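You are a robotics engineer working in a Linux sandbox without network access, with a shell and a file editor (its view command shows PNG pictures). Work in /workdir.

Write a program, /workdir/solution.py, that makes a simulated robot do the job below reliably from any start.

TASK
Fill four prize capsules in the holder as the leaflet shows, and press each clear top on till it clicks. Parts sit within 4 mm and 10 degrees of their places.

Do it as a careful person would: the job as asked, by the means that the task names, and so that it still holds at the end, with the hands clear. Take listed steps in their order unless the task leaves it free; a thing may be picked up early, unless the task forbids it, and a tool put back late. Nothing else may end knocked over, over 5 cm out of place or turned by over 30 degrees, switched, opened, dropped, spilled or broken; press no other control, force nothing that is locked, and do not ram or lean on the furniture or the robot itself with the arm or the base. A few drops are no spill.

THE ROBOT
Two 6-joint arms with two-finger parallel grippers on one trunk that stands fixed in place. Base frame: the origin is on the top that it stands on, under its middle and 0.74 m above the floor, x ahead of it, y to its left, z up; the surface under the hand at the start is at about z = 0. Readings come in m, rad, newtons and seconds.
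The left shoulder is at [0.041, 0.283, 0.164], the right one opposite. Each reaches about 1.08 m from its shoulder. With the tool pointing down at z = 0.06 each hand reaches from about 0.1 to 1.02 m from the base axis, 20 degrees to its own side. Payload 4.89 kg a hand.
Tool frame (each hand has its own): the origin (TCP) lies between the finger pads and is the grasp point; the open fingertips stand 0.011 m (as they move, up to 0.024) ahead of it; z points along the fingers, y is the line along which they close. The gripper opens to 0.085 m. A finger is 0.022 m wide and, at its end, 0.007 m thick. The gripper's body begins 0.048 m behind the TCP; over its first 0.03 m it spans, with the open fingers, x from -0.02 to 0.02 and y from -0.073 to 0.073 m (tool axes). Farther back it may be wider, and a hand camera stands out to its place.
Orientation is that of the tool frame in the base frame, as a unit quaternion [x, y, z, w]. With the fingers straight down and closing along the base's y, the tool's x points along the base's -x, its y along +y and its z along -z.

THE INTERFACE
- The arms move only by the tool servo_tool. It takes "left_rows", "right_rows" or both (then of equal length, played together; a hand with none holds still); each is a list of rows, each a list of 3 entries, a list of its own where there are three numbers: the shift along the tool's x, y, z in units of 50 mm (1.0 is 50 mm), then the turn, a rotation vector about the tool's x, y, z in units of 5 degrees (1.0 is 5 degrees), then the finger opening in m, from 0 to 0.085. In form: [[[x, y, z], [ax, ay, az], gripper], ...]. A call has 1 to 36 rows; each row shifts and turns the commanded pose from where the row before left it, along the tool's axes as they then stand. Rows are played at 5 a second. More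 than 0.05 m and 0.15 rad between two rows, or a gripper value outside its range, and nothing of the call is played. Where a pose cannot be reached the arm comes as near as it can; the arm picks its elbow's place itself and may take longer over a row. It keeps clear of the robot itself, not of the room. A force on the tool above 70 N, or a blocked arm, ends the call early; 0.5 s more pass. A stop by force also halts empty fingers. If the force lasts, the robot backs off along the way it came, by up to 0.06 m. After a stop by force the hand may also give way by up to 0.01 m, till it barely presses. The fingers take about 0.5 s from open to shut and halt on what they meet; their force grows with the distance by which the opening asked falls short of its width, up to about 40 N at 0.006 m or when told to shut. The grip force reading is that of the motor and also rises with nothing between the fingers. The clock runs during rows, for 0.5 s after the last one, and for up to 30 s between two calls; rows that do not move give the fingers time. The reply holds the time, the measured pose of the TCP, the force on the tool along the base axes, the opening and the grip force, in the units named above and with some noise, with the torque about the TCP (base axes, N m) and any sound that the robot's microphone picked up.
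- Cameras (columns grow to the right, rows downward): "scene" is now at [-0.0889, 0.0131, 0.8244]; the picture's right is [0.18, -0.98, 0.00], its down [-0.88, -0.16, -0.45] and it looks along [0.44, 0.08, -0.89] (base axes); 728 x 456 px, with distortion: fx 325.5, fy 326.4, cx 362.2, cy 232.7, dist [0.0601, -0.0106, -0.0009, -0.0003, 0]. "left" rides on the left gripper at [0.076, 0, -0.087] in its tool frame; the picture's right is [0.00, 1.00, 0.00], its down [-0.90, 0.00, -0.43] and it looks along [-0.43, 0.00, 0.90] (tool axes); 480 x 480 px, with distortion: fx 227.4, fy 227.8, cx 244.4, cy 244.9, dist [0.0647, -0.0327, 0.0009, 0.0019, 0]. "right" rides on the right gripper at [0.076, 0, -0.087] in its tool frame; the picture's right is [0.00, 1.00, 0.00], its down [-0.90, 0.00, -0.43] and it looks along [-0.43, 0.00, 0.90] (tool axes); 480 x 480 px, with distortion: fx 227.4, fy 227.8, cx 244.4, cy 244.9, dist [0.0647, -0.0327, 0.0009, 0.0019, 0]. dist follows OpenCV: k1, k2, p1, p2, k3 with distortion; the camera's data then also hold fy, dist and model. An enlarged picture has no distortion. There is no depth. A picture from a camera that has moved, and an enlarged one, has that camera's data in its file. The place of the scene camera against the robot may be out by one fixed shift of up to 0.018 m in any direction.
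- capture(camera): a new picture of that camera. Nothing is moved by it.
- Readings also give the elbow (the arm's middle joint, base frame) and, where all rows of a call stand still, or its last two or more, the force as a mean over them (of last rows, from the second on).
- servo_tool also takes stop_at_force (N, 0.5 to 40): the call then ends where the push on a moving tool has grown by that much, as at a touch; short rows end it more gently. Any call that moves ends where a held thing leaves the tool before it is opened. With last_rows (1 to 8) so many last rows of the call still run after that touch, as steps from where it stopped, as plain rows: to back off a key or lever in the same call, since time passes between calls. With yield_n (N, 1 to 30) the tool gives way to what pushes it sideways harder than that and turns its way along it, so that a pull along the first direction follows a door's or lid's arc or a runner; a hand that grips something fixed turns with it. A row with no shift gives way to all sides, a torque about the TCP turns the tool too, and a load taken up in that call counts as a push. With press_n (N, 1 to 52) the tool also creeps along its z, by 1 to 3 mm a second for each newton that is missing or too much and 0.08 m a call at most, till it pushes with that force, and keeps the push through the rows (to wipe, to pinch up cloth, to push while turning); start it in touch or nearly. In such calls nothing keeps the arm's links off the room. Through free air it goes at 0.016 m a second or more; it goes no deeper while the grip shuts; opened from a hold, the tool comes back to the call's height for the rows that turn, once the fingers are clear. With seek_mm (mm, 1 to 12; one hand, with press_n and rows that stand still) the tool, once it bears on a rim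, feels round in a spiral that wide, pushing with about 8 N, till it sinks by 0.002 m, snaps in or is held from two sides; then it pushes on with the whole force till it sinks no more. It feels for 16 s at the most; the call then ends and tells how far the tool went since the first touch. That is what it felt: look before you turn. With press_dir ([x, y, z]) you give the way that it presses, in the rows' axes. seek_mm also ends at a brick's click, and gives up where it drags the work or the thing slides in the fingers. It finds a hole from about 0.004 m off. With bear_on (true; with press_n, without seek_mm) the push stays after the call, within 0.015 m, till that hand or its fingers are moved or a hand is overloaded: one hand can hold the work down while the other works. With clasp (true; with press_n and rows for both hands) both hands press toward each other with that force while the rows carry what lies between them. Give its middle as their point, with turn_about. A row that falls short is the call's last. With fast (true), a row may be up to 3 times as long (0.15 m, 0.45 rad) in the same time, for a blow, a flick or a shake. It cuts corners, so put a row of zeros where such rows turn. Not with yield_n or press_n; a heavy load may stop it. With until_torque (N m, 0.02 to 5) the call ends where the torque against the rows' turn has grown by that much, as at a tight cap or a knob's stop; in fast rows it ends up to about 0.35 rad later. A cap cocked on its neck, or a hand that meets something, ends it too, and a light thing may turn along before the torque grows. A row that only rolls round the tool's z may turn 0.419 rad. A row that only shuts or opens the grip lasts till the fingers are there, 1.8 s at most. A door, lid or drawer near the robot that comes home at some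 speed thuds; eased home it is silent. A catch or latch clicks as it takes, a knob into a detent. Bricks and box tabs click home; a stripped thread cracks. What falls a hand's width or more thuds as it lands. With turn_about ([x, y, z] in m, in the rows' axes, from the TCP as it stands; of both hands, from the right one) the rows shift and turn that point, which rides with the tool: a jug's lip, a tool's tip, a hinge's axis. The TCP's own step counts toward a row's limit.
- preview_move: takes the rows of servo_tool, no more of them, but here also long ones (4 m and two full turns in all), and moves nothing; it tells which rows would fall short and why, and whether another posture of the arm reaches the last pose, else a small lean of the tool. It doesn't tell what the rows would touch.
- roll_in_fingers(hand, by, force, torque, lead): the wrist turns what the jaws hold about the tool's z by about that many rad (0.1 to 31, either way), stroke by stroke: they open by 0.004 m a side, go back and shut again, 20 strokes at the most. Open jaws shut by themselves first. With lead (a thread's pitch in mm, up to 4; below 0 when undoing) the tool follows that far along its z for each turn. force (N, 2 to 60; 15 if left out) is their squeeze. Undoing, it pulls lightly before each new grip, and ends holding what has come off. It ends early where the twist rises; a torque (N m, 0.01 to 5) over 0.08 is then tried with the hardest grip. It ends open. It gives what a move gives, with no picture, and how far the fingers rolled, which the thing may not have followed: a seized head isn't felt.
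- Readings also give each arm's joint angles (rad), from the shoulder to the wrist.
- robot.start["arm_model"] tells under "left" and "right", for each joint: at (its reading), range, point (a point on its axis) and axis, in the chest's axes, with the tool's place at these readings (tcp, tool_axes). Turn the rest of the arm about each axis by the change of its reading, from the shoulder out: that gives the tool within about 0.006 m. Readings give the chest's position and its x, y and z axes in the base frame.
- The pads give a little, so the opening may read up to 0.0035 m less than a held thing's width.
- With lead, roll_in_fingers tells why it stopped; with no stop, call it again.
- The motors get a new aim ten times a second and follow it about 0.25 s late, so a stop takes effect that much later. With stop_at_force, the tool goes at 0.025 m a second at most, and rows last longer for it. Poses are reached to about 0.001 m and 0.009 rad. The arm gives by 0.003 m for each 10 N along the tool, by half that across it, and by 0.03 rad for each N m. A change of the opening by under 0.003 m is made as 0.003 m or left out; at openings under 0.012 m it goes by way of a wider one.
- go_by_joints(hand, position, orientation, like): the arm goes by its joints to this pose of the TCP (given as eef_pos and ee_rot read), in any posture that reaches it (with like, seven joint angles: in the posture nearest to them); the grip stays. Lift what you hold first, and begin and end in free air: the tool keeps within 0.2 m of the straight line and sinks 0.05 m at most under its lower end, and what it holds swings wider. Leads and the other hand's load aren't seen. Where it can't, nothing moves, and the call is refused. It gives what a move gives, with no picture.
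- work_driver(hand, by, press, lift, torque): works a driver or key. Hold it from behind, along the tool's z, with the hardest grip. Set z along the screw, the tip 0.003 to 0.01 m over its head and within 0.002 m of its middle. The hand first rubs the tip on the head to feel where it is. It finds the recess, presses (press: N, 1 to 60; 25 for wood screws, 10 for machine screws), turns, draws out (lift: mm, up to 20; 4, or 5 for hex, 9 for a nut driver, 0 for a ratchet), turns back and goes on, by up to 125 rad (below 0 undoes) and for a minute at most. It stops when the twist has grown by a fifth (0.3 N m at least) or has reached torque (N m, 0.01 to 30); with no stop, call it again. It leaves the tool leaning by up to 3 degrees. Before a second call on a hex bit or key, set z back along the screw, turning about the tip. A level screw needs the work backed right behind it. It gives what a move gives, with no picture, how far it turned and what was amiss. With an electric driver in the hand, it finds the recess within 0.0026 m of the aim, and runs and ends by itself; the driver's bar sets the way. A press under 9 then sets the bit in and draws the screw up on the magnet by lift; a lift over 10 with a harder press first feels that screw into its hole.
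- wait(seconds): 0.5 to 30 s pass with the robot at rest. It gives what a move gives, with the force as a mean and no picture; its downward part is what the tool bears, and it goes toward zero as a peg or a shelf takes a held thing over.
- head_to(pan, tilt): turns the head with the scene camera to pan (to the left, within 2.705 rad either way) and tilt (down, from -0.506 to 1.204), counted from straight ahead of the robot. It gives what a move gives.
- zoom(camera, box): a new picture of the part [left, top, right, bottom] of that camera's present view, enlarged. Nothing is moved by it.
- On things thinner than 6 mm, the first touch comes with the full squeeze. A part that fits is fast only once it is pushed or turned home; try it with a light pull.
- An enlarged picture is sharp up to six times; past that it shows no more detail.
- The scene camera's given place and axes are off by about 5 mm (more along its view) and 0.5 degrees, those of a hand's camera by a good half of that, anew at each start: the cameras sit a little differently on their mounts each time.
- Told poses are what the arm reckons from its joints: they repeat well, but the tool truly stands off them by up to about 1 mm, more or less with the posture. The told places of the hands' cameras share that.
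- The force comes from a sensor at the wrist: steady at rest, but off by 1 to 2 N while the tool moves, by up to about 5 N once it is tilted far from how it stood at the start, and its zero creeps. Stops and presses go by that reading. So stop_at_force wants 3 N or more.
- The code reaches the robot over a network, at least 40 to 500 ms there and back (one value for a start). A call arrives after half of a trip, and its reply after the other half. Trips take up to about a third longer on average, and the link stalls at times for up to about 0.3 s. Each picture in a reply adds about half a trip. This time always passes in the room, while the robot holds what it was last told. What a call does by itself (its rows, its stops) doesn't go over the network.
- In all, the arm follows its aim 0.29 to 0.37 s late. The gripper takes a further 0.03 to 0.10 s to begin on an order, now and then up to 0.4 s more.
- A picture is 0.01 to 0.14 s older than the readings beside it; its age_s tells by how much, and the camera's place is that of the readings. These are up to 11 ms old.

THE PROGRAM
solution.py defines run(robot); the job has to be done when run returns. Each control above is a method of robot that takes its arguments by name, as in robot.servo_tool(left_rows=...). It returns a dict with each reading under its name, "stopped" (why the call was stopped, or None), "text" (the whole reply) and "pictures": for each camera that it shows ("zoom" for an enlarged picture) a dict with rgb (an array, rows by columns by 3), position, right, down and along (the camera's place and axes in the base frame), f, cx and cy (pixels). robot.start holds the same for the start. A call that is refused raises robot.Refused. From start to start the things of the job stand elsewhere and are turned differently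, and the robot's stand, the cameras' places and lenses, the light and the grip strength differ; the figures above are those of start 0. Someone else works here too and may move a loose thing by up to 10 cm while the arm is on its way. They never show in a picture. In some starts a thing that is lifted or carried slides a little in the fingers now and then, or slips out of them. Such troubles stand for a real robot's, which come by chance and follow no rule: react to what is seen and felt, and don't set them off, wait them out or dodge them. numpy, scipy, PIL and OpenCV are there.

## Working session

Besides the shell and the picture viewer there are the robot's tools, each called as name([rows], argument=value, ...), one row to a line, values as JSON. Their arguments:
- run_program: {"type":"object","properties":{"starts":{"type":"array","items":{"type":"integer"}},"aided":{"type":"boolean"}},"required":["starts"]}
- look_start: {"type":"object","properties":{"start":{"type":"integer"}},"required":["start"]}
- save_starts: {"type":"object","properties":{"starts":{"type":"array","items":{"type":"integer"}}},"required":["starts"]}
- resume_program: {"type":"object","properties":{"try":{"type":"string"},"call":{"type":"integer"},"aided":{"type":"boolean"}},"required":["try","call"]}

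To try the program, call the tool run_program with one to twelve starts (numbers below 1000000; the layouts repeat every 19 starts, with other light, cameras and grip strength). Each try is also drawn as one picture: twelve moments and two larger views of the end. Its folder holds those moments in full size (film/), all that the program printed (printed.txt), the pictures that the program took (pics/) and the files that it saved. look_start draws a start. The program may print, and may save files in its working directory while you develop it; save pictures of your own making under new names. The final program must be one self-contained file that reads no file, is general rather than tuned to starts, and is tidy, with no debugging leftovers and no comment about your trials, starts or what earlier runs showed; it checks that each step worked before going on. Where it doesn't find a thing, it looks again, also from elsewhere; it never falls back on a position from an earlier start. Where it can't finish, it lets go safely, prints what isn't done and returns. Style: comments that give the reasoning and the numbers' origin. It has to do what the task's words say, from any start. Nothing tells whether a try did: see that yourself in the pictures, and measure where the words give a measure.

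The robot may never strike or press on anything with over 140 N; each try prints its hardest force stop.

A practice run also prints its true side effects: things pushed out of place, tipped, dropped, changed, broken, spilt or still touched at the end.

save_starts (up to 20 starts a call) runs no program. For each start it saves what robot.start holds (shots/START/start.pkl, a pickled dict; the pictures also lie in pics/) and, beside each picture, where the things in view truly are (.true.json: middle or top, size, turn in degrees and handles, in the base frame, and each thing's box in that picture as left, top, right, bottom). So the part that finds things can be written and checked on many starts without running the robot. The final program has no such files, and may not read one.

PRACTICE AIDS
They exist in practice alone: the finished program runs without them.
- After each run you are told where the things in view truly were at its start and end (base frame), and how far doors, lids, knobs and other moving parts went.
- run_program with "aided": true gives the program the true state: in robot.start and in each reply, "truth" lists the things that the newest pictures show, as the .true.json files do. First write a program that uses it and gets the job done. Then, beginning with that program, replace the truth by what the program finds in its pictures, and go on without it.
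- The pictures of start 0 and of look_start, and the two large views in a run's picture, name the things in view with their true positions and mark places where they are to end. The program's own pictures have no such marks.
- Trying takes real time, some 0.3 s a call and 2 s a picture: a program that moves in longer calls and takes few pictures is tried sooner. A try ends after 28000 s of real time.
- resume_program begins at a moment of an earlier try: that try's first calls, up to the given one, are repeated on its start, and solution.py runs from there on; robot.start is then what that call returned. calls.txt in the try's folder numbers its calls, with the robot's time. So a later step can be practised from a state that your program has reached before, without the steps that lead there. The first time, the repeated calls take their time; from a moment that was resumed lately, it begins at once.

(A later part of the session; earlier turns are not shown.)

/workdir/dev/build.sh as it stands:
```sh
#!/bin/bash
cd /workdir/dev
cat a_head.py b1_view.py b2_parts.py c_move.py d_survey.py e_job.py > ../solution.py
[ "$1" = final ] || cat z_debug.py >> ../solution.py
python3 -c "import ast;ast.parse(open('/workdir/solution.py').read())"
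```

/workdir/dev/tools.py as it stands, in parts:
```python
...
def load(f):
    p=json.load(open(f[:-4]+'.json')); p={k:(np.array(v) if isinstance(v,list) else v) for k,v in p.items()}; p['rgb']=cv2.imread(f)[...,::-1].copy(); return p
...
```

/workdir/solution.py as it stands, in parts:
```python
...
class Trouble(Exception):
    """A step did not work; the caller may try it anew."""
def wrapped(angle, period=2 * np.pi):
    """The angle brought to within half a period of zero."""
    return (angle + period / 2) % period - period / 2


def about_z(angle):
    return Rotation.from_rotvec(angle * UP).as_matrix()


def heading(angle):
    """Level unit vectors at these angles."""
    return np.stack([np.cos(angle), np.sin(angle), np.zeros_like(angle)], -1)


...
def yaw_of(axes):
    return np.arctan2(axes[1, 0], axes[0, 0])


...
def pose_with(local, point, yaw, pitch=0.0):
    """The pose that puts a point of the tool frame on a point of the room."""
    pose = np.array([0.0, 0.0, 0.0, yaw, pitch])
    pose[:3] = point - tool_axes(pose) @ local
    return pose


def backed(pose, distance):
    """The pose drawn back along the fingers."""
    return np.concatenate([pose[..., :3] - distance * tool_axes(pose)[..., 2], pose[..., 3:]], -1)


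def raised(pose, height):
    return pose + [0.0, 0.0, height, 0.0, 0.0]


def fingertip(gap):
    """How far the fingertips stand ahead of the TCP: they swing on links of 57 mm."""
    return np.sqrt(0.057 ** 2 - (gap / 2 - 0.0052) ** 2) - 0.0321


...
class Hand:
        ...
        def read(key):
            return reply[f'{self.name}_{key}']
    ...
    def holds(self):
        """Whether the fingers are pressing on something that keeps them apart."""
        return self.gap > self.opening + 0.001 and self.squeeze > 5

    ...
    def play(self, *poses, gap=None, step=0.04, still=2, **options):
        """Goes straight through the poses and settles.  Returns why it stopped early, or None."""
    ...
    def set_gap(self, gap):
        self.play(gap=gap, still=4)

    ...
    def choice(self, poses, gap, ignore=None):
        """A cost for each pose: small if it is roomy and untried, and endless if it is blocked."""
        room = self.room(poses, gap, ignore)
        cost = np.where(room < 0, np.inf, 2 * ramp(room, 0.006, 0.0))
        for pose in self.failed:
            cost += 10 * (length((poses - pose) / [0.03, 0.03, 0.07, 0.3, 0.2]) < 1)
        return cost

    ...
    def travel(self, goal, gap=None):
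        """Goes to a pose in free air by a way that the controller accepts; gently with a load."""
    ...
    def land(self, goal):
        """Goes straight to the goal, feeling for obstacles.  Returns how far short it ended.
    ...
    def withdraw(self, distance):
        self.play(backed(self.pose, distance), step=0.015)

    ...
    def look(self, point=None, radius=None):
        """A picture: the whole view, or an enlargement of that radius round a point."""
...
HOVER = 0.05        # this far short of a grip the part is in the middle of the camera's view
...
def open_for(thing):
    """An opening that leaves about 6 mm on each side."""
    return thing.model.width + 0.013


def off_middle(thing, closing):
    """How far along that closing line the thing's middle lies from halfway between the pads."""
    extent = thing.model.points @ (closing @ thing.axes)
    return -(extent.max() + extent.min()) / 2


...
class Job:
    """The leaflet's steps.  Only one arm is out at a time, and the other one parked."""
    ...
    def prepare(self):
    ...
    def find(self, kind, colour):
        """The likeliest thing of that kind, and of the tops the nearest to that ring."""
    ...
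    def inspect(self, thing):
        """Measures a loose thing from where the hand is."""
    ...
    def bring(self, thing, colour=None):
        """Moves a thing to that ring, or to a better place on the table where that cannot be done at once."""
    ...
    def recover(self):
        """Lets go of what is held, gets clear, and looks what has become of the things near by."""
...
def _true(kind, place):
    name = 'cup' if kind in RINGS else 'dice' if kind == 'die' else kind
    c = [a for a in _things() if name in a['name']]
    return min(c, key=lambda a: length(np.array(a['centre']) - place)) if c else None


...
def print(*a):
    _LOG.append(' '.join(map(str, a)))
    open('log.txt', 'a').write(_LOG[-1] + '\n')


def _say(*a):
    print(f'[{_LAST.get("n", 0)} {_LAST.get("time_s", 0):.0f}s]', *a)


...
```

```bash
cd /workdir && cat > dev/x_drop2.py <<'E'

# ================================================================== drop experiment 2
def _truth(job, thing, place):
    job.hand.look(place, 0.04)
    return _true(thing.kind, place)

# name: (pick pitch, release pitch, corner height over the floor)
VARIANTS = {'flat20': (0.6, 0.6, 0.020), 't35_20': (0.0, 0.6, 0.020), 't35_25': (0.0, 0.6, 0.0245),
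            't20_20': (0.25, 0.6, 0.020), 't43_22': (0.0, 0.75, 0.022)}
# nose directions, where the corner lies along the nose direction from the middle, commanded gap
ENDS = {'heart': ((42, -42), 0.0015, 0.017), 'star': ((0, 72, 144, 216, 288), -0.0055, 0.012),
        'flower': ((0, 72, 144, 216, 288), -0.0045, 0.012)}


def _cands(thing, p0):
    noses, at, _ = ENDS[thing.kind]
    out = []
    for nose in noses:
        n = yaw_of(thing.axes) + np.radians(nose)
        for s in (1, -1):
            for k in (-1, 0, 1):
                yaw = wrapped(n + (0 if s > 0 else np.pi)) + 2 * np.pi * k
                if abs(yaw) < 4.8:
                    corner = np.r_[(thing.place + at * heading(np.array(n)))[:2], 0.009]
                    y = off_middle(thing, heading(np.array(yaw + np.pi / 2))) if thing.kind == 'heart' else 0.0
                    out.append((s, pose_with(np.array([-s * 0.011, y, fingertip(0.019)]), corner, yaw, s * p0), corner))
    return out


def _run(robot):
    job = Job(robot); job.prepare(); table = job.table
    rng = np.random.default_rng(int(abs(robot.start['left_eef_pos'][0]) * 1e5))
    out = []
    for kind in ENDS:
        moved = False
        for variant in list(rng.permutation(list(VARIANTS))) * 2:
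            p0, p1, H = VARIANTS[variant]
            for attempt in range(4):
                try:
                    thing = job.find(kind, 'blue')
                    if not moved or thing.axes[2, 2] < 0.9:
                        job.bring(thing); moved = True
                        continue
                    hand = job.hand
                    want = None
                    for k in range(2):
                        cs = _cands(thing, p0)
                        g = np.array([c[1] for c in cs])
                        ends = np.array([pose_with(np.array([-s * 0.011, 0, fingertip(0.019)]), np.r_[c[:2], H], p[3], s * p1) for s, p, c in cs])
                        cost = hand.choice(g, 0.034, thing) + hand.choice(backed(g, HOVER), 0.034, thing) + hand.choice(ends, 0.034, thing) + hand.choice(backed(ends, HOVER), 0.034, thing) + 0.3 * abs(g[:, 3] - hand.pose[3])
                        if want is not None:
                            cost = cost + 100 * (abs(g[:, 3] - want) > 0.3)
                        i = cost.argmin()
                        if cost[i] > 50:
                            moved = False
                            raise Trouble('no grip')
                        if k == 0:
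                            want = g[i, 3]
                            hand.travel(backed(g[i], HOVER), gap=open_for(thing)); job.inspect(thing)
                    if thing.axes[2, 2] < 0.9:
                        continue
                    s, grip, corner = cs[i]
                    hand.play(backed(grip, 0.02)); hand.land(grip)
                    hand.set_gap(ENDS[kind][2])
                    if not hand.holds():
                        raise Trouble(f'missed {hand.gap}')
                    table.loose.remove(thing)
                    thing.place, thing.axes = (thing.place - hand.place) @ hand.axes, hand.axes.T @ thing.axes
                    hand.load = thing
                    gap0 = hand.gap
                    end = pose_with(np.array([-s * 0.011, 0, fingertip(hand.gap)]), np.r_[corner[:2], H], grip[3], s * p1)
                    hand.play(raised(hand.pose, 0.025), raised(end, 0.008), step=0.012, still=25)
                    hand.land(end)
                    if not hand.holds():
                        _say('LOST', kind, variant, gap0)
                        raise Trouble('lost')
                    place = hand.place + hand.axes @ thing.place
                    t0 = _truth(job, thing, place); gap, sq = hand.gap, hand.squeeze
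                    h = (hand.place + hand.axes @ [-s * 0.011, 0, fingertip(gap)])[2]
                    hand.set_gap(gap + 0.003)
                    thing.place, thing.axes, hand.load = np.r_[place[:2], 0.0075], np.eye(3), None
                    table.loose.append(thing); job.scene = thing.place
                    hand.withdraw(HOVER)
                    t1 = _truth(job, thing, thing.place)
                    frame = about_z(grip[3] + (0 if s > 0 else np.pi))
                    d = (np.array(t1['centre']) - t0['centre']) @ frame
                    out.append(dict(kind=kind, v=str(variant), s=s, d=d, yaw=wrapped(t1['yaw'] - t0['yaw'], 360), tilt=t1['tilt'], tilt0=t0['tilt'], gap0=gap0, gap=gap, sq=sq, z0=t0['centre'][2], h=h))
                    _say('DROP', out[-1])
                    _pickle.dump(out, open('drops.pkl', 'wb'))
                    thing.place[:2] = t1['centre'][:2]
                    hand.set_gap(0.034)
                    job.inspect(thing)
                    break
                except (Trouble, robot.Refused) as trouble:
                    print(trouble); job.recover()
E
dev/build.sh && cat dev/x_drop2.py >> solution.py
cat > tmp/d2.py <<'E'
import pickle,glob,sys,numpy as np
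D=[d for r in sys.argv[1:] for f in sorted(glob.glob(f'/workdir/runs/{r}_*/drops.pkl')) for d in pickle.load(open(f,'rb'))]
for k in ('heart','star','flower','die'):
    for v in sorted({d['v'] for d in D if d['kind']==k}):
        E=[d for d in D if d['kind']==k and d['v']==v]
        dd=np.array([d['d'][:2] for d in E])*1e3; t0=np.array([min(d['tilt0'],180-d['tilt0']) for d in E])
        bad=sum(abs(d['tilt']-(180 if d['tilt0']>90 else 0))>20 for d in E)
        print(f"{k:6} {v:8} n{len(E):3} bad {bad:2} tilt0 {np.median(t0):.0f} ({t0.min()}..{t0.max()}) z0 {np.mean([d['z0'] for d in E])*1e3:.1f} h {np.mean([d['h'] for d in E])*1e3:.1f} gap {np.median([d['gap'] for d in E])*1e3:.1f} sq {np.median([d['sq'] for d in E]):.0f} d mean {dd.mean(0).round(1)} sd {dd.std(0).round(1)} yaw {np.median([abs(d['yaw']) for d in E]):.0f}")
E
```

```text
(no output)
```

run_program(starts=[0,23], aided=true)

```text
start 0: the program ran to its end; ended at 1184 s after 740 calls; force stops 0; side effects: none; picture: runs/022_start0/film.png
truly, at the start (base frame, m): capsule cup middle [0.014, 0.16, 0.014], turned 38.0 degrees; dice prize middle [0.258, 0.254, 0.009], turned 103.0 degrees; capsule cup middle [0.251, 0.148, 0.014], turned -159.0 degrees; heart prize middle [0.346, -0.197, 0.008], turned 144.0 degrees; capsule cup middle [0.326, 0.294, 0.014], turned -175.0 degrees; flower prize middle [0.159, 0.264, 0.008], turned 149.0 degrees; capsule cup middle [0.368, 0.214, 0.014], turned -165.0 degrees; star prize middle [0.296, -0.173, 0.008], turned 168.0 degrees; capsule top middle [0.363, 0.094, 0.014], turned 176.0 degrees; capsule top middle [0.149, -0.266, 0.014], turned -32.0 degrees; capsule top middle [0.216, -0.165, 0.014], turned 127.0 degrees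; capsule top middle [0.285, -0.274, 0.014], turned 176.0 degrees; leaflet middle [0.525, 0.01, 0.133], turned -91.0 degrees; twine reel middle [0.57, -0.48, 0.03], turned -100.0 degrees; twine reel middle [0.57, 0.48, 0.03], turned 180.0 degrees
truly, at the end (base frame, m): capsule cup middle [0.014, 0.16, 0.014], turned 38.0 degrees; dice prize middle [0.258, 0.254, 0.009], turned 103.0 degrees; capsule cup middle [0.251, 0.148, 0.014], turned -159.0 degrees; heart prize middle [0.386, -0.298, 0.008], turned 153.0 degrees; capsule cup middle [0.326, 0.294, 0.014], turned -175.0 degrees; flower prize middle [0.107, 0.154, 0.008], turned -100.0 degrees; capsule cup middle [0.368, 0.214, 0.014], turned -165.0 degrees; star prize middle [0.319, -0.189, 0.008], turned -88.0 degrees; capsule top middle [0.363, 0.094, 0.014], turned 176.0 degrees; capsule top middle [0.149, -0.266, 0.014], turned -32.0 degrees; capsule top middle [0.216, -0.165, 0.014], turned 127.0 degrees; capsule top middle [0.285, -0.274, 0.014], turned 176.0 degrees; leaflet middle [0.525, 0.01, 0.133], turned -91.0 degrees; twine reel middle [0.57, -0.48, 0.03], turned -100.0 degrees
[740 1184s]  lie flower l [0.108, 0.156, 0.008] q 0.79 err [1.8, 1.3, 0.0] yaw 73 tilt 0/0

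start 23: the program ran to its end; ended at 1232 s after 760 calls; force stops 0; side effects: none; picture: runs/022_start23/film.png
truly, at the start (base frame, m): capsule cup middle [0.183, 0.156, 0.014], turned -159.0 degrees; dice prize middle [0.421, -0.012, 0.009], turned 134.0 degrees; capsule cup middle [0.297, 0.431, 0.014], turned 140.0 degrees; heart prize middle [0.1, -0.168, 0.008], turned -133.0 degrees; capsule cup middle [0.186, 0.029, 0.014], turned 117.0 degrees; flower prize middle [0.399, 0.117, 0.008], turned 49.0 degrees; capsule cup middle [0.237, 0.304, 0.014], turned 70.0 degrees; star prize middle [0.395, 0.055, 0.008], turned -27.0 degrees; capsule top middle [0.351, -0.234, 0.014], turned 142.0 degrees; capsule top middle [0.216, -0.187, 0.014], turned -23.0 degrees; capsule top middle [0.397, -0.107, 0.014], turned 122.0 degrees; capsule top middle [0.191, -0.075, 0.014], turned 153.0 degrees; leaflet middle [0.57, 0.105, 0.133], turned -86.0 degrees; twine reel middle [0.62, -0.38, 0.03], turned -100.0 degrees; twine reel middle [0.62, 0.58, 0.03], turned 180.0 degrees; twine reel middle [0.61, 0.69, 0.03], turned -140.0 degrees
truly, at the end (base frame, m): capsule cup middle [0.183, 0.156, 0.014], turned -159.0 degrees; dice prize middle [0.421, -0.012, 0.009], turned 134.0 degrees; capsule cup middle [0.297, 0.431, 0.014], turned 140.0 degrees; heart prize middle [0.287, -0.125, 0.007], turned 55.0 degrees; capsule cup middle [0.186, 0.029, 0.014], turned 117.0 degrees; flower prize middle [0.421, 0.345, 0.008], turned -110.0 degrees; capsule cup middle [0.237, 0.304, 0.014], turned 70.0 degrees; star prize middle [0.321, 0.256, 0.008], turned 59.0 degrees; capsule top middle [0.351, -0.234, 0.014], turned 142.0 degrees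; capsule top middle [0.216, -0.187, 0.014], turned -23.0 degrees; capsule top middle [0.397, -0.107, 0.014], turned 122.0 degrees; capsule top middle [0.191, -0.075, 0.014], turned 153.0 degrees; twine reel middle [0.62, 0.58, 0.03], turned 180.0 degrees; leaflet middle [0.57, 0.105, 0.133], turned -86.0 degrees; case cover middle [0.392, 0.788, 0.058], turned -90.0 degrees; large flower middle [0.19, -0.89, 0.018], turned -39.0 degrees
[760 1232s]  lie flower l [0.42, 0.345, 0.007] q 0.92 err [-0.5, -0.0, -0.0] yaw 74 tilt 0/0
```

```bash
cd /workdir && python3 tmp/d2.py 022; grep -hv "^\[" runs/022_*/log.txt | sort | uniq -c; grep -h LOST runs/022_*/log.txt
```

```text
heart  flat20   n  4 bad  1 tilt0 1 (0..1) z0 18.2 h 19.9 gap 20.2 sq 18 d mean [ 0.6 -3.4] sd [12.2  2.4] yaw 25
heart  t20_20   n  4 bad  4 tilt0 20 (20..20) z0 19.0 h 20.1 gap 20.7 sq 18 d mean [-18.8   0. ] sd [0.8 2.2] yaw 35
heart  t35_20   n  4 bad  0 tilt0 34 (34..35) z0 19.5 h 20.0 gap 20.7 sq 18 d mean [-11.9  -1.6] sd [1.3 4.2] yaw 16
heart  t35_25   n  4 bad  3 tilt0 34 (34..35) z0 24.0 h 24.8 gap 20.7 sq 18 d mean [-27.6  -0.4] sd [10.8  2.8] yaw 70
heart  t43_22   n  4 bad  0 tilt0 43 (43..43) z0 21.5 h 21.8 gap 20.7 sq 18 d mean [-14.1  -2.7] sd [2.2 3.4] yaw 6
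star   flat20   n  4 bad  1 tilt0 0 (0..0) z0 18.2 h 20.0 gap 18.3 sq 23 d mean [-3.1  1.7] sd [2.  4.3] yaw 6
star   t20_20   n  4 bad  0 tilt0 20 (20..20) z0 16.8 h 19.8 gap 17.9 sq 23 d mean [-9.6 -3.8] sd [3.1 7.7] yaw 2
star   t35_20   n  4 bad  0 tilt0 34 (34..34) z0 15.8 h 20.4 gap 16.8 sq 19 d mean [-10.2  -0.2] sd [3.1 1. ] yaw 4
star   t35_25   n  4 bad  0 tilt0 34 (34..35) z0 19.8 h 24.8 gap 16.5 sq 21 d mean [-11.1  -0. ] sd [2.3 4.2] yaw 16
star   t43_22   n  4 bad  0 tilt0 43 (43..44) z0 17.0 h 22.4 gap 16.1 sq 19 d mean [-13.6  -0.9] sd [1.2 1.6] yaw 12
flower flat20   n  4 bad  0 tilt0 0 (0..0) z0 18.8 h 20.2 gap 18.6 sq 21 d mean [-1.5 -0.1] sd [1.1 1.1] yaw 2
flower t20_20   n  4 bad  1 tilt0 20 (20..20) z0 17.0 h 20.0 gap 17.9 sq 23 d mean [-7.2 -5.3] sd [6.3 4.7] yaw 8
flower t35_20   n  4 bad  0 tilt0 34 (34..35) z0 16.5 h 20.1 gap 17.1 sq 21 d mean [-9.8 -1.1] sd [0.8 2.4] yaw 2
flower t35_25   n  4 bad  0 tilt0 34 (34..35) z0 20.8 h 24.5 gap 16.5 sq 19 d mean [-12.3  -2.3] sd [4.2 3. ] yaw 8
flower t43_22   n  4 bad  0 tilt0 43 (43..43) z0 18.5 h 21.9 gap 16.9 sq 21 d mean [-14.1   0.4] sd [2.4 1.6] yaw 12
      1 lost
      1 missed 0.0172
      1 missed 0.0175
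      2 no grip
[372 605s] LOST star flat20 0.0184
```

```bash
cd /workdir && for f in runs/022_*/log.txt; do grep -B3 -A7 "^missed" $f | cut -c1-175; done | head -40; python3 - <<'E'
import pickle,glob,numpy as np
for f in sorted(glob.glob('/workdir/runs/022_*/drops.pkl')):
    print(' | '.join(f"{d['kind'][0]} {d['v']} {d['gap0']*1e3:.1f}>{d['gap']*1e3:.1f}" for d in pickle.load(open(f,'rb')) if d['v'][:3] in('t35','t43')))
E
```

```text
[71 118s]  put short 0.7 [0.3, 0.1, 0.6] [0.385, -0.26, 0.027, 2.443, -0.0]
[76 123s]  lie heart r [0.385, -0.262, 0.008] q 0.94 err [0.9, 0.6, 0.0] yaw 0 tilt 0/0
[82 134s]   servo {} stopped in row 4 (right hand): the held thing left the tool; the commanded pose is now the [0.3869, -0.2581, 0.0399] [-0.1, 0.3, 1.5]
missed 0.0172
[82 134s] RECOVER [0.387, -0.258, 0.04, 2.451, -0.25] stopped in row 4 (right hand): the held thing left the tool; the commanded pose is now the
[87 139s] note 1 top(0.15,-0.26)1.2 top(0.22,-0.17)1.0 top(0.36,0.10)1.0 pink(0.01,0.17)1.0 star(0.30,-0.17)1.0 blue(0.25,0.15)0.9 yellow(0.32,0.30)0.8 green(0.37,0.21)0.8 flo
[90 142s]  lie heart r [0.386, -0.259, 0.008] q 0.94 err [1.0, 0.6, 0.0] yaw 1 tilt 0/0
[101 163s] DROP {'kind': 'heart', 'v': 't20_20', 's': -1, 'd': array([-0.01857201, -0.00103945, -0.012     ]), 'yaw': -38.0, 'tilt': 90, 'tilt0': 20, 'gap0': 0.0208, 'gap': 0.
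[103 165s]  lie heart r [0.37, -0.25, 0.007] q 0.93 err [1.8, 0.1, 0.1] yaw 89 tilt 90/90
[106 168s]  lie heart r [0.369, -0.249, 0.007] q 0.97 err [0.6, 0.6, 0.1] yaw 89 tilt 90/90
[106 168s] pick heart right [0.36, -0.239, 0.027, 2.462, 0.75]
--
[207 341s] DROP {'kind': 'heart', 'v': 't43_22', 's': -1, 'd': array([-0.01303438, -0.00788068, -0.014     ]), 'yaw': -4.0, 'tilt': 0, 'tilt0': 43, 'gap0': 0.0208, 'gap': 0.02
[209 343s]  lie heart r [0.388, -0.281, 0.008] q 0.95 err [0.0, 2.7, 0.0] yaw -1 tilt 0/0
[212 345s]  lie heart r [0.388, -0.282, 0.008] q 0.93 err [0.2, 1.6, 0.0] yaw -0 tilt 0/0
missed 0.0175
[216 352s] RECOVER [0.391, -0.285, 0.039, -1.607, -0.25] 
[221 358s] note 1 top(0.36,0.10)1.0 pink(0.01,0.17)1.0 blue(0.25,0.15)0.9 yellow(0.32,0.30)0.8 green(0.37,0.21)0.8 flower(0.16,0.27)0.7 die(0.26,0.26)0.6 top(0.15,-0.26)1.1 to
[224 363s]  lie heart r [0.391, -0.285, 0.008] q 0.96 err [0.9, 0.2, 0.0] yaw -0 tilt 0/0
no grip
[224 363s] RECOVER [0.401, -0.287, 0.084, -0.733, 0.25] 
[227 365s] note 1 top(0.36,0.10)1.0 pink(0.01,0.17)1.0 blue(0.25,0.15)0.9 yellow(0.32,0.30)0.8 green(0.37,0.21)0.8 flower(0.16,0.27)0.7 die(0.26,0.26)0.6 top(0.15,-0.26)1.1 st
[230 368s]  lie heart r [0.391, -0.285, 0.008] q 0.96 err [0.7, 0.4, 0.0] yaw -0 tilt 0/0
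h t35_25 20.8>20.8 | h t35_20 20.8>20.8 | h t43_22 20.8>20.8 | h t35_25 20.8>20.8 | h t35_20 20.8>20.8 | h t43_22 20.8>20.8 | s t35_20 16.5>16.5 | s t35_25 16.8>16.8 | s t43_22 15.8>15.8 | s t35_20 16.8>16.8 | s t35_25 16.8>16.8 | s t43_22 16.8>16.8 | f t35_20 16.8>16.8 | f t35_25 15.5>15.5 | f t43_22 17.5>17.5 | f t35_20 17.5>17.5 | f t35_25 17.5>17.5 | f t43_22 17.2>17.2
h t43_22 20.7>20.7 | h t35_20 20.7>20.7 | h t35_25 20.7>20.7 | h t43_22 20.7>20.7 | h t35_20 20.7>20.7 | h t35_25 20.7>20.7 | s t35_25 16.3>16.3 | s t43_22 17.3>16.3 | s t35_20 16.7>16.7 | s t35_25 15.6>15.6 | s t43_22 16.0>16.0 | s t35_20 17.3>17.3 | f t35_25 16.3>16.3 | f t43_22 16.7>16.7 | f t35_20 17.3>17.3 | f t35_25 16.7>16.7 | f t43_22 16.7>16.7 | f t35_20 16.7>16.7
```

```bash
cd /workdir && python3 - <<'E'
s=open('dev/x_drop2.py').read()
a=s.index("VARIANTS = "); b=s.index("def _cands")
s=s[:a]+'''def _v(*names):
    return {n: (0.0, np.radians(int(n[1:3])), int(n[4:]) / 1000 + 0.0005) for n in names}
VARIANTS = {'heart': _v('t42_20', 't42_24', 't48_20', 't48_24', 't54_22', 'L42_24', 'L50_24'),
            'star': _v('t42_20', 't42_24', 't48_22'), 'flower': _v('t42_20', 't42_24', 't48_22')}
ENDS = {'heart': ((42, -42), 0.002, 0.017), 'star': ((0, 72, 144, 216, 288), -0.005, 0.012),
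        'flower': ((0, 72, 144, 216, 288), -0.004, 0.012)}


'''+s[b:]
s=s.replace("def _cands(thing, p0):\n    noses, at, _ = ENDS[thing.kind]","def _cands(thing, p0, lobes):\n    noses, at, _ = ((180,), -0.0035, 0) if lobes else ENDS[thing.kind]")
s=s.replace("list(rng.permutation(list(VARIANTS))) * 2","list(rng.permutation(list(VARIANTS[kind]))) * (3 if kind == 'heart' else 2)").replace("VARIANTS[variant]","VARIANTS[kind][variant]").replace("_cands(thing, p0)\n","_cands(thing, p0, variant[0] == 'L')\n").replace("hand.set_gap(gap + 0.003)","hand.set_gap(gap + 0.0015)").replace("still=25","still=5")
open('dev/x_drop2.py','w').write(s)
E
dev/build.sh && cat dev/x_drop2.py >> solution.py && python3 -c "import ast;ast.parse(open('/workdir/solution.py').read())"
```

```text
(no output)
```

run_program(starts=[0,23,3,12], aided=true)

```text
start 0: the program ran to its end; ended at 1333 s after 882 calls; force stops 0; side effects: none; picture: runs/023_start0/film.png
truly, at the start (base frame, m): capsule cup middle [0.014, 0.16, 0.014], turned 38.0 degrees; dice prize middle [0.258, 0.254, 0.009], turned 103.0 degrees; capsule cup middle [0.251, 0.148, 0.014], turned -159.0 degrees; heart prize middle [0.346, -0.197, 0.008], turned 144.0 degrees; capsule cup middle [0.326, 0.294, 0.014], turned -175.0 degrees; flower prize middle [0.159, 0.264, 0.008], turned 149.0 degrees; capsule cup middle [0.368, 0.214, 0.014], turned -165.0 degrees; star prize middle [0.296, -0.173, 0.008], turned 168.0 degrees; capsule top middle [0.363, 0.094, 0.014], turned 176.0 degrees; capsule top middle [0.149, -0.266, 0.014], turned -32.0 degrees; capsule top middle [0.216, -0.165, 0.014], turned 127.0 degrees; capsule top middle [0.285, -0.274, 0.014], turned 176.0 degrees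; leaflet middle [0.525, 0.01, 0.133], turned -91.0 degrees; twine reel middle [0.57, -0.48, 0.03], turned -100.0 degrees; twine reel middle [0.57, 0.48, 0.03], turned 180.0 degrees
truly, at the end (base frame, m): capsule cup middle [0.014, 0.16, 0.014], turned 38.0 degrees; dice prize middle [0.258, 0.254, 0.009], turned 103.0 degrees; capsule cup middle [0.251, 0.148, 0.014], turned -159.0 degrees; heart prize middle [0.377, -0.24, 0.011], turned 71.0 degrees; capsule cup middle [0.326, 0.294, 0.014], turned -175.0 degrees; flower prize middle [0.158, 0.175, 0.008], turned 172.0 degrees; capsule cup middle [0.368, 0.214, 0.014], turned -165.0 degrees; star prize middle [0.342, -0.153, 0.008], turned -21.0 degrees; capsule top middle [0.363, 0.094, 0.014], turned 176.0 degrees; capsule top middle [0.149, -0.266, 0.014], turned -32.0 degrees; capsule top middle [0.216, -0.165, 0.014], turned 127.0 degrees; capsule top middle [0.285, -0.274, 0.014], turned 176.0 degrees; leaflet middle [0.53, 0.007, 0.133], turned -90.0 degrees; twine reel middle [0.57, -0.48, 0.03], turned -100.0 degrees
[882 1333s]  lie flower l [0.159, 0.177, 0.008] q 0.85 err [1.3, 0.6, 0.0] yaw 145 tilt 0/0

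start 23: the program ran to its end; ended at 1294 s after 856 calls; force stops 0; side effects: none; picture: runs/023_start23/film.png
truly, at the start (base frame, m): capsule cup middle [0.183, 0.156, 0.014], turned -159.0 degrees; dice prize middle [0.421, -0.012, 0.009], turned 134.0 degrees; capsule cup middle [0.297, 0.431, 0.014], turned 140.0 degrees; heart prize middle [0.1, -0.168, 0.008], turned -133.0 degrees; capsule cup middle [0.186, 0.029, 0.014], turned 117.0 degrees; flower prize middle [0.399, 0.117, 0.008], turned 49.0 degrees; capsule cup middle [0.237, 0.304, 0.014], turned 70.0 degrees; star prize middle [0.395, 0.055, 0.008], turned -27.0 degrees; capsule top middle [0.351, -0.234, 0.014], turned 142.0 degrees; capsule top middle [0.216, -0.187, 0.014], turned -23.0 degrees; capsule top middle [0.397, -0.107, 0.014], turned 122.0 degrees; capsule top middle [0.191, -0.075, 0.014], turned 153.0 degrees; leaflet middle [0.57, 0.105, 0.133], turned -86.0 degrees; twine reel middle [0.62, -0.38, 0.03], turned -100.0 degrees; twine reel middle [0.62, 0.58, 0.03], turned 180.0 degrees; twine reel middle [0.61, 0.69, 0.03], turned -140.0 degrees
truly, at the end (base frame, m): capsule cup middle [0.183, 0.156, 0.014], turned -159.0 degrees; dice prize middle [0.421, -0.012, 0.009], turned 134.0 degrees; capsule cup middle [0.297, 0.431, 0.014], turned 140.0 degrees; heart prize middle [0.302, -0.053, 0.008], turned -89.0 degrees; capsule cup middle [0.186, 0.029, 0.014], turned 117.0 degrees; flower prize middle [0.389, 0.267, 0.009], turned -137.0 degrees; capsule cup middle [0.237, 0.304, 0.014], turned 70.0 degrees; star prize middle [0.329, -0.114, 0.01], turned 11.0 degrees; capsule top middle [0.351, -0.234, 0.014], turned 142.0 degrees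; capsule top middle [0.216, -0.187, 0.014], turned -23.0 degrees; capsule top middle [0.397, -0.107, 0.014], turned 122.0 degrees; capsule top middle [0.191, -0.075, 0.014], turned 153.0 degrees; leaflet middle [0.57, 0.105, 0.133], turned -86.0 degrees; large flower middle [0.19, -0.89, 0.018], turned -39.0 degrees; large flower middle [0.11, -0.85, 0.018], turned -90.0 degrees
[856 1294s]  lie flower l [0.388, 0.267, 0.009] q 0.91 err [-1.4, -0.2, 0.4] yaw -89 tilt 90/90

start 3: the program ran to its end; ended at 2434 s after 1799 calls; force stops 0; side effects: none; picture: runs/023_start3/film.png
truly, at the start (base frame, m): capsule cup middle [0.395, 0.407, 0.014], turned 124.0 degrees; dice prize middle [0.292, -0.045, 0.009], turned -151.0 degrees; capsule cup middle [0.135, 0.232, 0.014], turned 149.0 degrees; heart prize middle [0.431, -0.128, 0.008], turned -64.0 degrees; capsule cup middle [0.164, 0.033, 0.014], turned 13.0 degrees; flower prize middle [0.229, 0.415, 0.008], turned -4.0 degrees; capsule cup middle [0.418, 0.095, 0.014], turned -144.0 degrees; star prize middle [0.392, -0.018, 0.008], turned -9.0 degrees; capsule top middle [0.179, -0.099, 0.014], turned 154.0 degrees; capsule top middle [0.376, -0.261, 0.014], turned -129.0 degrees; capsule top middle [0.343, -0.121, 0.014], turned -174.0 degrees; capsule top middle [0.014, -0.111, 0.014], turned -171.0 degrees; leaflet middle [0.585, 0.082, 0.133], turned -89.0 degrees; twine reel middle [0.62, -0.43, 0.03], turned -100.0 degrees; twine reel middle [0.62, 0.53, 0.03], turned 180.0 degrees
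truly, at the end (base frame, m): capsule cup middle [0.395, 0.407, 0.014], turned 124.0 degrees; dice prize middle [0.292, -0.045, 0.009], turned -151.0 degrees; capsule cup middle [0.135, 0.232, 0.014], turned 149.0 degrees; heart prize middle [0.257, -0.178, 0.012], turned -90.0 degrees; capsule cup middle [0.164, 0.033, 0.014], turned 13.0 degrees; flower prize middle [0.278, 0.172, 0.008], turned -26.0 degrees; capsule cup middle [0.418, 0.095, 0.014], turned -144.0 degrees; star prize middle [0.383, 0.293, 0.008], turned -69.0 degrees; capsule top middle [0.179, -0.099, 0.014], turned 154.0 degrees; capsule top middle [0.376, -0.261, 0.014], turned -129.0 degrees; capsule top middle [0.343, -0.12, 0.014], turned -174.0 degrees; capsule top middle [0.014, -0.111, 0.014], turned -171.0 degrees; leaflet middle [0.585, 0.082, 0.133], turned -89.0 degrees
[1799 2434s]  lie flower l [0.279, 0.171, 0.008] q 0.58 err [1.3, -0.4, 0.0] yaw 0 tilt 0/0

start 12: the program ran to its end; ended at 1533 s after 953 calls; force stops 0; side effects: none; picture: runs/023_start12/film.png
truly, at the start (base frame, m): capsule cup middle [0.116, 0.097, 0.014], turned -71.0 degrees; dice prize middle [0.387, 0.122, 0.009], turned 38.0 degrees; capsule cup middle [0.176, 0.007, 0.014], turned -52.0 degrees; heart prize middle [0.081, -0.213, 0.008], turned 100.0 degrees; capsule cup middle [0.282, 0.228, 0.014], turned 51.0 degrees; flower prize middle [0.308, 0.399, 0.008], turned -68.0 degrees; capsule cup middle [0.4, 0.038, 0.014], turned 5.0 degrees; star prize middle [0.123, -0.118, 0.008], turned 72.0 degrees; capsule top middle [0.348, -0.159, 0.014], turned 128.0 degrees; capsule top middle [0.367, -0.383, 0.014], turned -94.0 degrees; capsule top middle [0.234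, 0.128, 0.014], turned -53.0 degrees; capsule top middle [0.349, -0.268, 0.014], turned -35.0 degrees; leaflet middle [0.586, -0.012, 0.133], turned -89.0 degrees; twine reel middle [0.62, -0.48, 0.03], turned -100.0 degrees
truly, at the end (base frame, m): capsule cup middle [0.116, 0.097, 0.014], turned -71.0 degrees; dice prize middle [0.387, 0.122, 0.009], turned 38.0 degrees; capsule cup middle [0.176, 0.007, 0.014], turned -52.0 degrees; heart prize middle [0.268, -0.235, 0.007], turned -10.0 degrees; capsule cup middle [0.282, 0.228, 0.014], turned 51.0 degrees; flower prize middle [0.363, 0.228, 0.008], turned -59.0 degrees; capsule cup middle [0.4, 0.038, 0.014], turned 5.0 degrees; star prize middle [0.069, -0.167, 0.008], turned -106.0 degrees; capsule top middle [0.349, -0.159, 0.014], turned 128.0 degrees; capsule top middle [0.367, -0.383, 0.014], turned -94.0 degrees; capsule top middle [0.234, 0.128, 0.014], turned -53.0 degrees; capsule top middle [0.349, -0.268, 0.014], turned -35.0 degrees; leaflet middle [0.586, -0.012, 0.133], turned -89.0 degrees; twine reel middle [0.62, 0.48, 0.03], turned -180.0 degrees
[953 1532s]  lie flower l [0.364, 0.229, 0.008] q 0.94 err [0.9, 0.6, 0.0] yaw 36 tilt 180/180
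```

```bash
cd /workdir && python3 tmp/d2.py 023; grep -hv "^\[" runs/023_*/log.txt | sort | uniq -c; grep -h LOST runs/023_*/log.txt
```

```text
heart  L42_24   n  5 bad  2 tilt0 42 (42..42) z0 21.4 h 24.7 gap 23.1 sq 21 d mean [-7.9  4.9] sd [3.3 2.3] yaw 24
heart  L50_24   n  3 bad  1 tilt0 50 (50..50) z0 20.7 h 24.4 gap 23.1 sq 21 d mean [-17.6   1.2] sd [6.5 5.1] yaw 5
heart  t42_20   n  9 bad  1 tilt0 42 (42..42) z0 20.7 h 20.6 gap 20.7 sq 18 d mean [-13.8   1.2] sd [4.5 5.3] yaw 9
heart  t42_24   n  9 bad  1 tilt0 42 (42..42) z0 24.6 h 24.7 gap 20.7 sq 18 d mean [-18.6   0.2] sd [5.5 6.8] yaw 4
heart  t48_20   n  9 bad  2 tilt0 48 (48..48) z0 20.8 h 20.6 gap 20.7 sq 19 d mean [-15.1   0.8] sd [7.1 4.8] yaw 5
heart  t48_24   n  9 bad  2 tilt0 48 (48..48) z0 24.6 h 24.3 gap 20.7 sq 18 d mean [-20.    1.5] sd [5.5 8.1] yaw 10
heart  t54_22   n  9 bad  3 tilt0 54 (54..54) z0 23.0 h 22.5 gap 20.7 sq 18 d mean [-11.3   3. ] sd [17.   9.2] yaw 13
star   t42_20   n  8 bad  0 tilt0 42 (42..42) z0 15.8 h 20.3 gap 17.3 sq 19 d mean [-12.3   0.4] sd [1.8 2.6] yaw 5
star   t42_24   n  8 bad  3 tilt0 42 (42..42) z0 20.0 h 24.5 gap 17.2 sq 18 d mean [-19.5   4.3] sd [3.2 6.9] yaw 12
star   t48_22   n  8 bad  0 tilt0 48 (48..48) z0 17.5 h 22.5 gap 16.8 sq 19 d mean [-16.9  -1. ] sd [3.  2.7] yaw 6
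flower t42_20   n  7 bad  0 tilt0 42 (42..42) z0 16.7 h 20.4 gap 16.8 sq 18 d mean [-14.4   2. ] sd [1.7 2.5] yaw 12
flower t42_24   n  7 bad  4 tilt0 42 (42..42) z0 20.6 h 24.7 gap 17.3 sq 18 d mean [-18.1   5.7] sd [3.3 8.7] yaw 6
flower t48_22   n  7 bad  1 tilt0 48 (48..48) z0 18.4 h 22.2 gap 17.3 sq 18 d mean [-19.1   2.6] sd [2.7 5.7] yaw 15
      1 lost
     44 no grip
      1 the fingers missed the heart
      5 the flower does not look the same twice
     35 the heart does not look the same twice
      1 the heart slipped out of the fingers
      4 the part slipped out of the fingers
[806 1359s] LOST flower t42_24 0.0168
```

```bash
cd /workdir && grep -n -m1 -B14 "does not look the same" runs/023_start3/log.txt | cut -c1-150; python3 - <<'E'
s=open('dev/x_drop2.py').read()
a=s.index("VARIANTS = {'heart'"); b=s.index("def _cands")
s=s[:a]+'''VARIANTS = {'heart': _v('t28_19', 't35_19', 't42_19', 't35_21'),
            'star': _v('t28_19', 't35_19', 't35_21'), 'flower': _v('t28_19', 't35_19', 't35_21')}
ENDS = {'heart': ((113.5, -113.5), -0.0065, 0.0), 'star': ((0, 72, 144, 216, 288), -0.0055, 0.012),
        'flower': ((0, 72, 144, 216, 288), -0.0045, 0.012)}
ENDS['heart'] = ((113.5, -113.5), -0.006, 0.012)


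'''+s[b:]
s=s.replace("y = off_middle(thing, heading(np.array(yaw + np.pi / 2))) if thing.kind == 'heart' else 0.0","y = -0.002 * thing.axes[:, 0] @ heading(np.array(yaw + np.pi / 2)) if thing.kind == 'heart' else 0.0")
s=s.replace("[:2], 0.009]","[:2], 0.0095]").replace("(3 if kind == 'heart' else 2)","(4 if kind == 'heart' else 2)")
s=s.replace("hand.play(raised(hand.pose, 0.025), raised(end, 0.008), step=0.012, still=5)","hand.play(raised(hand.pose, 0.025), step=0.012, still=20); hand.travel(raised(end, 0.008))")
open('dev/x_drop2.py','w').write(s)
E
dev/build.sh && cat dev/x_drop2.py >> solution.py && python3 -c "import ast;ast.parse(open('/workdir/solution.py').read())"
```

```text
52-[169 269s]  held heart q 0.81 moved [1.4, 0.0, 0.0] err [0.1, -0.9, -4.4] yaw 0 tilt 0/47 | exp err [1.2, 0.0, -4.4] yaw 0 tilt 0/47 gap 0.0230 21.
53-[169 269s]  aside -0.0
54-[174 280s]  put short 1.1 [0.4, -0.4, 1.0] [0.26, -0.158, 0.027, 0.0, -0.0]
55-[179 286s]  lie heart r [0.26, -0.16, 0.007] q 0.91 err [1.0, -2.0, -4.9] yaw 67 tilt 90/47
56-no grip
57-[179 286s] RECOVER [0.254, -0.15, 0.083, -0.728, 0.0] 
58-[182 289s] note 1 top(0.02,-0.11)1.1 blue(0.14,0.23)1.0 pink(0.40,0.41)1.0 green(0.42,0.09)1.0 yellow(0.16,0.03)1.0 flower(0.23,0.41)0.9 top(0.39,0
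59-[185 292s]  lie heart r [0.26, -0.16, 0.007] q 0.92 err [1.0, -1.9, -4.9] yaw 67 tilt 90/47
60-[188 296s]  lie heart r [0.268, -0.158, 0.008] q 0.87 err [8.5, -0.2, -4.5] yaw 179 tilt 0/47
61-[191 300s]  lie heart r [0.26, -0.16, 0.007] q 0.91 err [1.0, -2.0, -4.9] yaw 66 tilt 90/47
62-[194 303s]  lie heart r [0.267, -0.158, 0.008] q 0.87 err [8.2, -0.2, -4.5] yaw 179 tilt 0/47
63-[197 307s]  lie heart r [0.26, -0.16, 0.007] q 0.91 err [0.9, -1.6, -4.9] yaw 66 tilt 90/47
64-[200 310s]  lie heart r [0.267, -0.158, 0.007] q 0.88 err [8.4, -0.2, -4.5] yaw 179 tilt 0/47
65-[203 314s]  lie heart r [0.26, -0.16, 0.007] q 0.91 err [0.8, -1.8, -4.9] yaw 66 tilt 90/47
66:the heart does not look the same twice
```

run_program(starts=[0,23,12], aided=true)

```text
start 0: the program ran to its end; ended at 1023 s after 692 calls; force stops 0; side effects: none; picture: runs/024_start0/film.png
truly, at the start (base frame, m): capsule cup middle [0.014, 0.16, 0.014], turned 38.0 degrees; dice prize middle [0.258, 0.254, 0.009], turned 103.0 degrees; capsule cup middle [0.251, 0.148, 0.014], turned -159.0 degrees; heart prize middle [0.346, -0.197, 0.008], turned 144.0 degrees; capsule cup middle [0.326, 0.294, 0.014], turned -175.0 degrees; flower prize middle [0.159, 0.264, 0.008], turned 149.0 degrees; capsule cup middle [0.368, 0.214, 0.014], turned -165.0 degrees; star prize middle [0.296, -0.173, 0.008], turned 168.0 degrees; capsule top middle [0.363, 0.094, 0.014], turned 176.0 degrees; capsule top middle [0.149, -0.266, 0.014], turned -32.0 degrees; capsule top middle [0.216, -0.165, 0.014], turned 127.0 degrees; capsule top middle [0.285, -0.274, 0.014], turned 176.0 degrees; leaflet middle [0.525, 0.01, 0.133], turned -91.0 degrees; twine reel middle [0.57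, -0.48, 0.03], turned -100.0 degrees; twine reel middle [0.57, 0.48, 0.03], turned 180.0 degrees
truly, at the end (base frame, m): capsule cup middle [0.014, 0.16, 0.014], turned 38.0 degrees; dice prize middle [0.258, 0.254, 0.009], turned 103.0 degrees; capsule cup middle [0.251, 0.148, 0.014], turned -159.0 degrees; heart prize middle [0.369, -0.336, 0.008], turned -124.0 degrees; capsule cup middle [0.326, 0.294, 0.014], turned -175.0 degrees; flower prize middle [0.14, 0.179, 0.008], turned -94.0 degrees; capsule cup middle [0.368, 0.214, 0.014], turned -165.0 degrees; star prize middle [0.318, -0.165, 0.008], turned -77.0 degrees; capsule top middle [0.363, 0.094, 0.014], turned 176.0 degrees; capsule top middle [0.149, -0.266, 0.014], turned -32.0 degrees; capsule top middle [0.216, -0.165, 0.014], turned 127.0 degrees; capsule top middle [0.285, -0.274, 0.014], turned 176.0 degrees; leaflet middle [0.525, 0.01, 0.133], turned -91.0 degrees; twine reel middle [0.57, -0.48, 0.03], turned -100.0 degrees
[692 1023s]  lie flower l [0.14, 0.18, 0.008] q 0.65 err [0.7, 0.7, 0.0] yaw 72 tilt 0/0

start 23: the program ran to its end; ended at 1199 s after 800 calls; force stops 0; side effects: none; picture: runs/024_start23/film.png
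truly, at the start (base frame, m): capsule cup middle [0.183, 0.156, 0.014], turned -159.0 degrees; dice prize middle [0.421, -0.012, 0.009], turned 134.0 degrees; capsule cup middle [0.297, 0.431, 0.014], turned 140.0 degrees; heart prize middle [0.1, -0.168, 0.008], turned -133.0 degrees; capsule cup middle [0.186, 0.029, 0.014], turned 117.0 degrees; flower prize middle [0.399, 0.117, 0.008], turned 49.0 degrees; capsule cup middle [0.237, 0.304, 0.014], turned 70.0 degrees; star prize middle [0.395, 0.055, 0.008], turned -27.0 degrees; capsule top middle [0.351, -0.234, 0.014], turned 142.0 degrees; capsule top middle [0.216, -0.187, 0.014], turned -23.0 degrees; capsule top middle [0.397, -0.107, 0.014], turned 122.0 degrees; capsule top middle [0.191, -0.075, 0.014], turned 153.0 degrees; leaflet middle [0.57, 0.105, 0.133], turned -86.0 degrees; twine reel middle [0.62, -0.38, 0.03], turned -100.0 degrees; twine reel middle [0.62, 0.58, 0.03], turned 180.0 degrees; twine reel middle [0.61, 0.69, 0.03], turned -140.0 degrees
truly, at the end (base frame, m): capsule cup middle [0.183, 0.156, 0.014], turned -159.0 degrees; dice prize middle [0.421, -0.012, 0.009], turned 134.0 degrees; capsule cup middle [0.297, 0.431, 0.014], turned 140.0 degrees; heart prize middle [0.297, -0.155, 0.008], turned 87.0 degrees; capsule cup middle [0.186, 0.029, 0.014], turned 117.0 degrees; flower prize middle [0.368, 0.305, 0.008], turned -87.0 degrees; capsule cup middle [0.237, 0.304, 0.014], turned 70.0 degrees; star prize middle [0.307, -0.018, 0.008], turned -73.0 degrees; capsule top middle [0.351, -0.234, 0.014], turned 142.0 degrees; capsule top middle [0.216, -0.187, 0.014], turned -23.0 degrees; capsule top middle [0.397, -0.107, 0.014], turned 122.0 degrees; capsule top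 middle [0.191, -0.075, 0.014], turned 153.0 degrees; leaflet middle [0.57, 0.105, 0.133], turned -86.0 degrees; large flower middle [0.19, -0.89, 0.018], turned -39.0 degrees; large flower middle [0.11, -0.85, 0.018], turned -90.0 degrees
[800 1199s]  lie flower l [0.365, 0.306, 0.007] q 0.92 err [-1.6, 0.9, -0.0] yaw 1 tilt 0/0

start 12: the program ran to its end; ended at 1794 s after 1157 calls; force stops 0; side effects: none; picture: runs/024_start12/film.png
truly, at the start (base frame, m): capsule cup middle [0.116, 0.097, 0.014], turned -71.0 degrees; dice prize middle [0.387, 0.122, 0.009], turned 38.0 degrees; capsule cup middle [0.176, 0.007, 0.014], turned -52.0 degrees; heart prize middle [0.081, -0.213, 0.008], turned 100.0 degrees; capsule cup middle [0.282, 0.228, 0.014], turned 51.0 degrees; flower prize middle [0.308, 0.399, 0.008], turned -68.0 degrees; capsule cup middle [0.4, 0.038, 0.014], turned 5.0 degrees; star prize middle [0.123, -0.118, 0.008], turned 72.0 degrees; capsule top middle [0.348, -0.159, 0.014], turned 128.0 degrees; capsule top middle [0.367, -0.383, 0.014], turned -94.0 degrees; capsule top middle [0.234, 0.128, 0.014], turned -53.0 degrees; capsule top middle [0.349, -0.268, 0.014], turned -35.0 degrees; leaflet middle [0.586, -0.012, 0.133], turned -89.0 degrees; twine reel middle [0.62, -0.48, 0.03], turned -100.0 degrees
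truly, at the end (base frame, m): capsule cup middle [0.116, 0.097, 0.014], turned -71.0 degrees; dice prize middle [0.387, 0.122, 0.009], turned 38.0 degrees; capsule cup middle [0.176, 0.007, 0.014], turned -52.0 degrees; heart prize middle [0.249, -0.151, 0.008], turned 85.0 degrees; capsule cup middle [0.282, 0.228, 0.014], turned 51.0 degrees; flower prize middle [0.286, 0.297, 0.008], turned -126.0 degrees; capsule cup middle [0.4, 0.038, 0.014], turned 5.0 degrees; star prize middle [0.08, -0.156, 0.008], turned -72.0 degrees; capsule top middle [0.348, -0.159, 0.014], turned 128.0 degrees; capsule top middle [0.367, -0.383, 0.014], turned -94.0 degrees; capsule top middle [0.234, 0.128, 0.014], turned -53.0 degrees; capsule top middle [0.349, -0.268, 0.014], turned -35.0 degrees; twine reel middle [0.62, 0.48, 0.03], turned -180.0 degrees; leaflet middle [0.586, -0.012, 0.133], turned -89.0 degrees; case cover middle [0.392, 0.688, 0.058], turned -90.0 degrees; drip board middle [0.251, 0.71, 0.003], turned -90.0 degrees
[1157 1793s]  lie flower l [0.286, 0.297, 0.008] q 0.85 err [0.4, -0.2, 0.0] yaw 73 tilt 0/0
```

```bash
cd /workdir && python3 tmp/d2.py 024; grep -hv "^\[" runs/024_*/log.txt | sort | uniq -c; grep -h LOST runs/024_*/log.txt
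```

```text
heart  t28_19   n  8 bad  0 tilt0 28 (28..28) z0 15.0 h 19.4 gap 14.4 sq 19 d mean [-4.7  3.2] sd [2.6 1.6] yaw 2
heart  t35_19   n  8 bad  0 tilt0 35 (35..35) z0 14.8 h 19.7 gap 13.7 sq 19 d mean [-8.5  3.1] sd [1.9 1.6] yaw 10
heart  t35_21   n  8 bad  1 tilt0 35 (35..35) z0 16.6 h 21.2 gap 14.3 sq 18 d mean [-7.7  5.3] sd [2.8 7.2] yaw 14
heart  t42_19   n  8 bad  0 tilt0 42 (42..42) z0 14.4 h 19.6 gap 13.9 sq 18 d mean [-7.4  6.1] sd [2.2 2.4] yaw 4
star   t28_19   n  6 bad  0 tilt0 28 (28..28) z0 15.0 h 19.5 gap 16.8 sq 18 d mean [-5.5  2.5] sd [1.  2.1] yaw 8
star   t35_19   n  6 bad  0 tilt0 35 (35..35) z0 15.0 h 19.5 gap 16.9 sq 18 d mean [-9.9 -0.9] sd [1.8 1.9] yaw 9
star   t35_21   n  6 bad  0 tilt0 35 (35..35) z0 16.7 h 21.7 gap 16.8 sq 19 d mean [-14.9   0.6] sd [2.6 2.9] yaw 4
flower t28_19   n  6 bad  0 tilt0 28 (28..28) z0 15.3 h 19.6 gap 16.2 sq 18 d mean [-8.2 -1. ] sd [4.2 0.9] yaw 4
flower t35_19   n  6 bad  0 tilt0 35 (35..35) z0 15.3 h 19.7 gap 16.5 sq 18 d mean [-10.8   1.1] sd [1.8 1.9] yaw 2
flower t35_21   n  6 bad  0 tilt0 35 (35..35) z0 17.3 h 21.5 gap 17.0 sq 18 d mean [-13.2   0.2] sd [2.  0.8] yaw 8
      1 missed 0.0084
      1 missed 0.0108
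      1 missed 0.0116
      4 missed 0.0117
      2 missed 0.0119
     12 missed 0.012
      6 missed 0.0123
     10 missed 0.0129
     12 missed 0.0132
      1 missed 0.0135
      1 missed 0.0168
      9 no grip
     11 the part slipped out of the fingers
```

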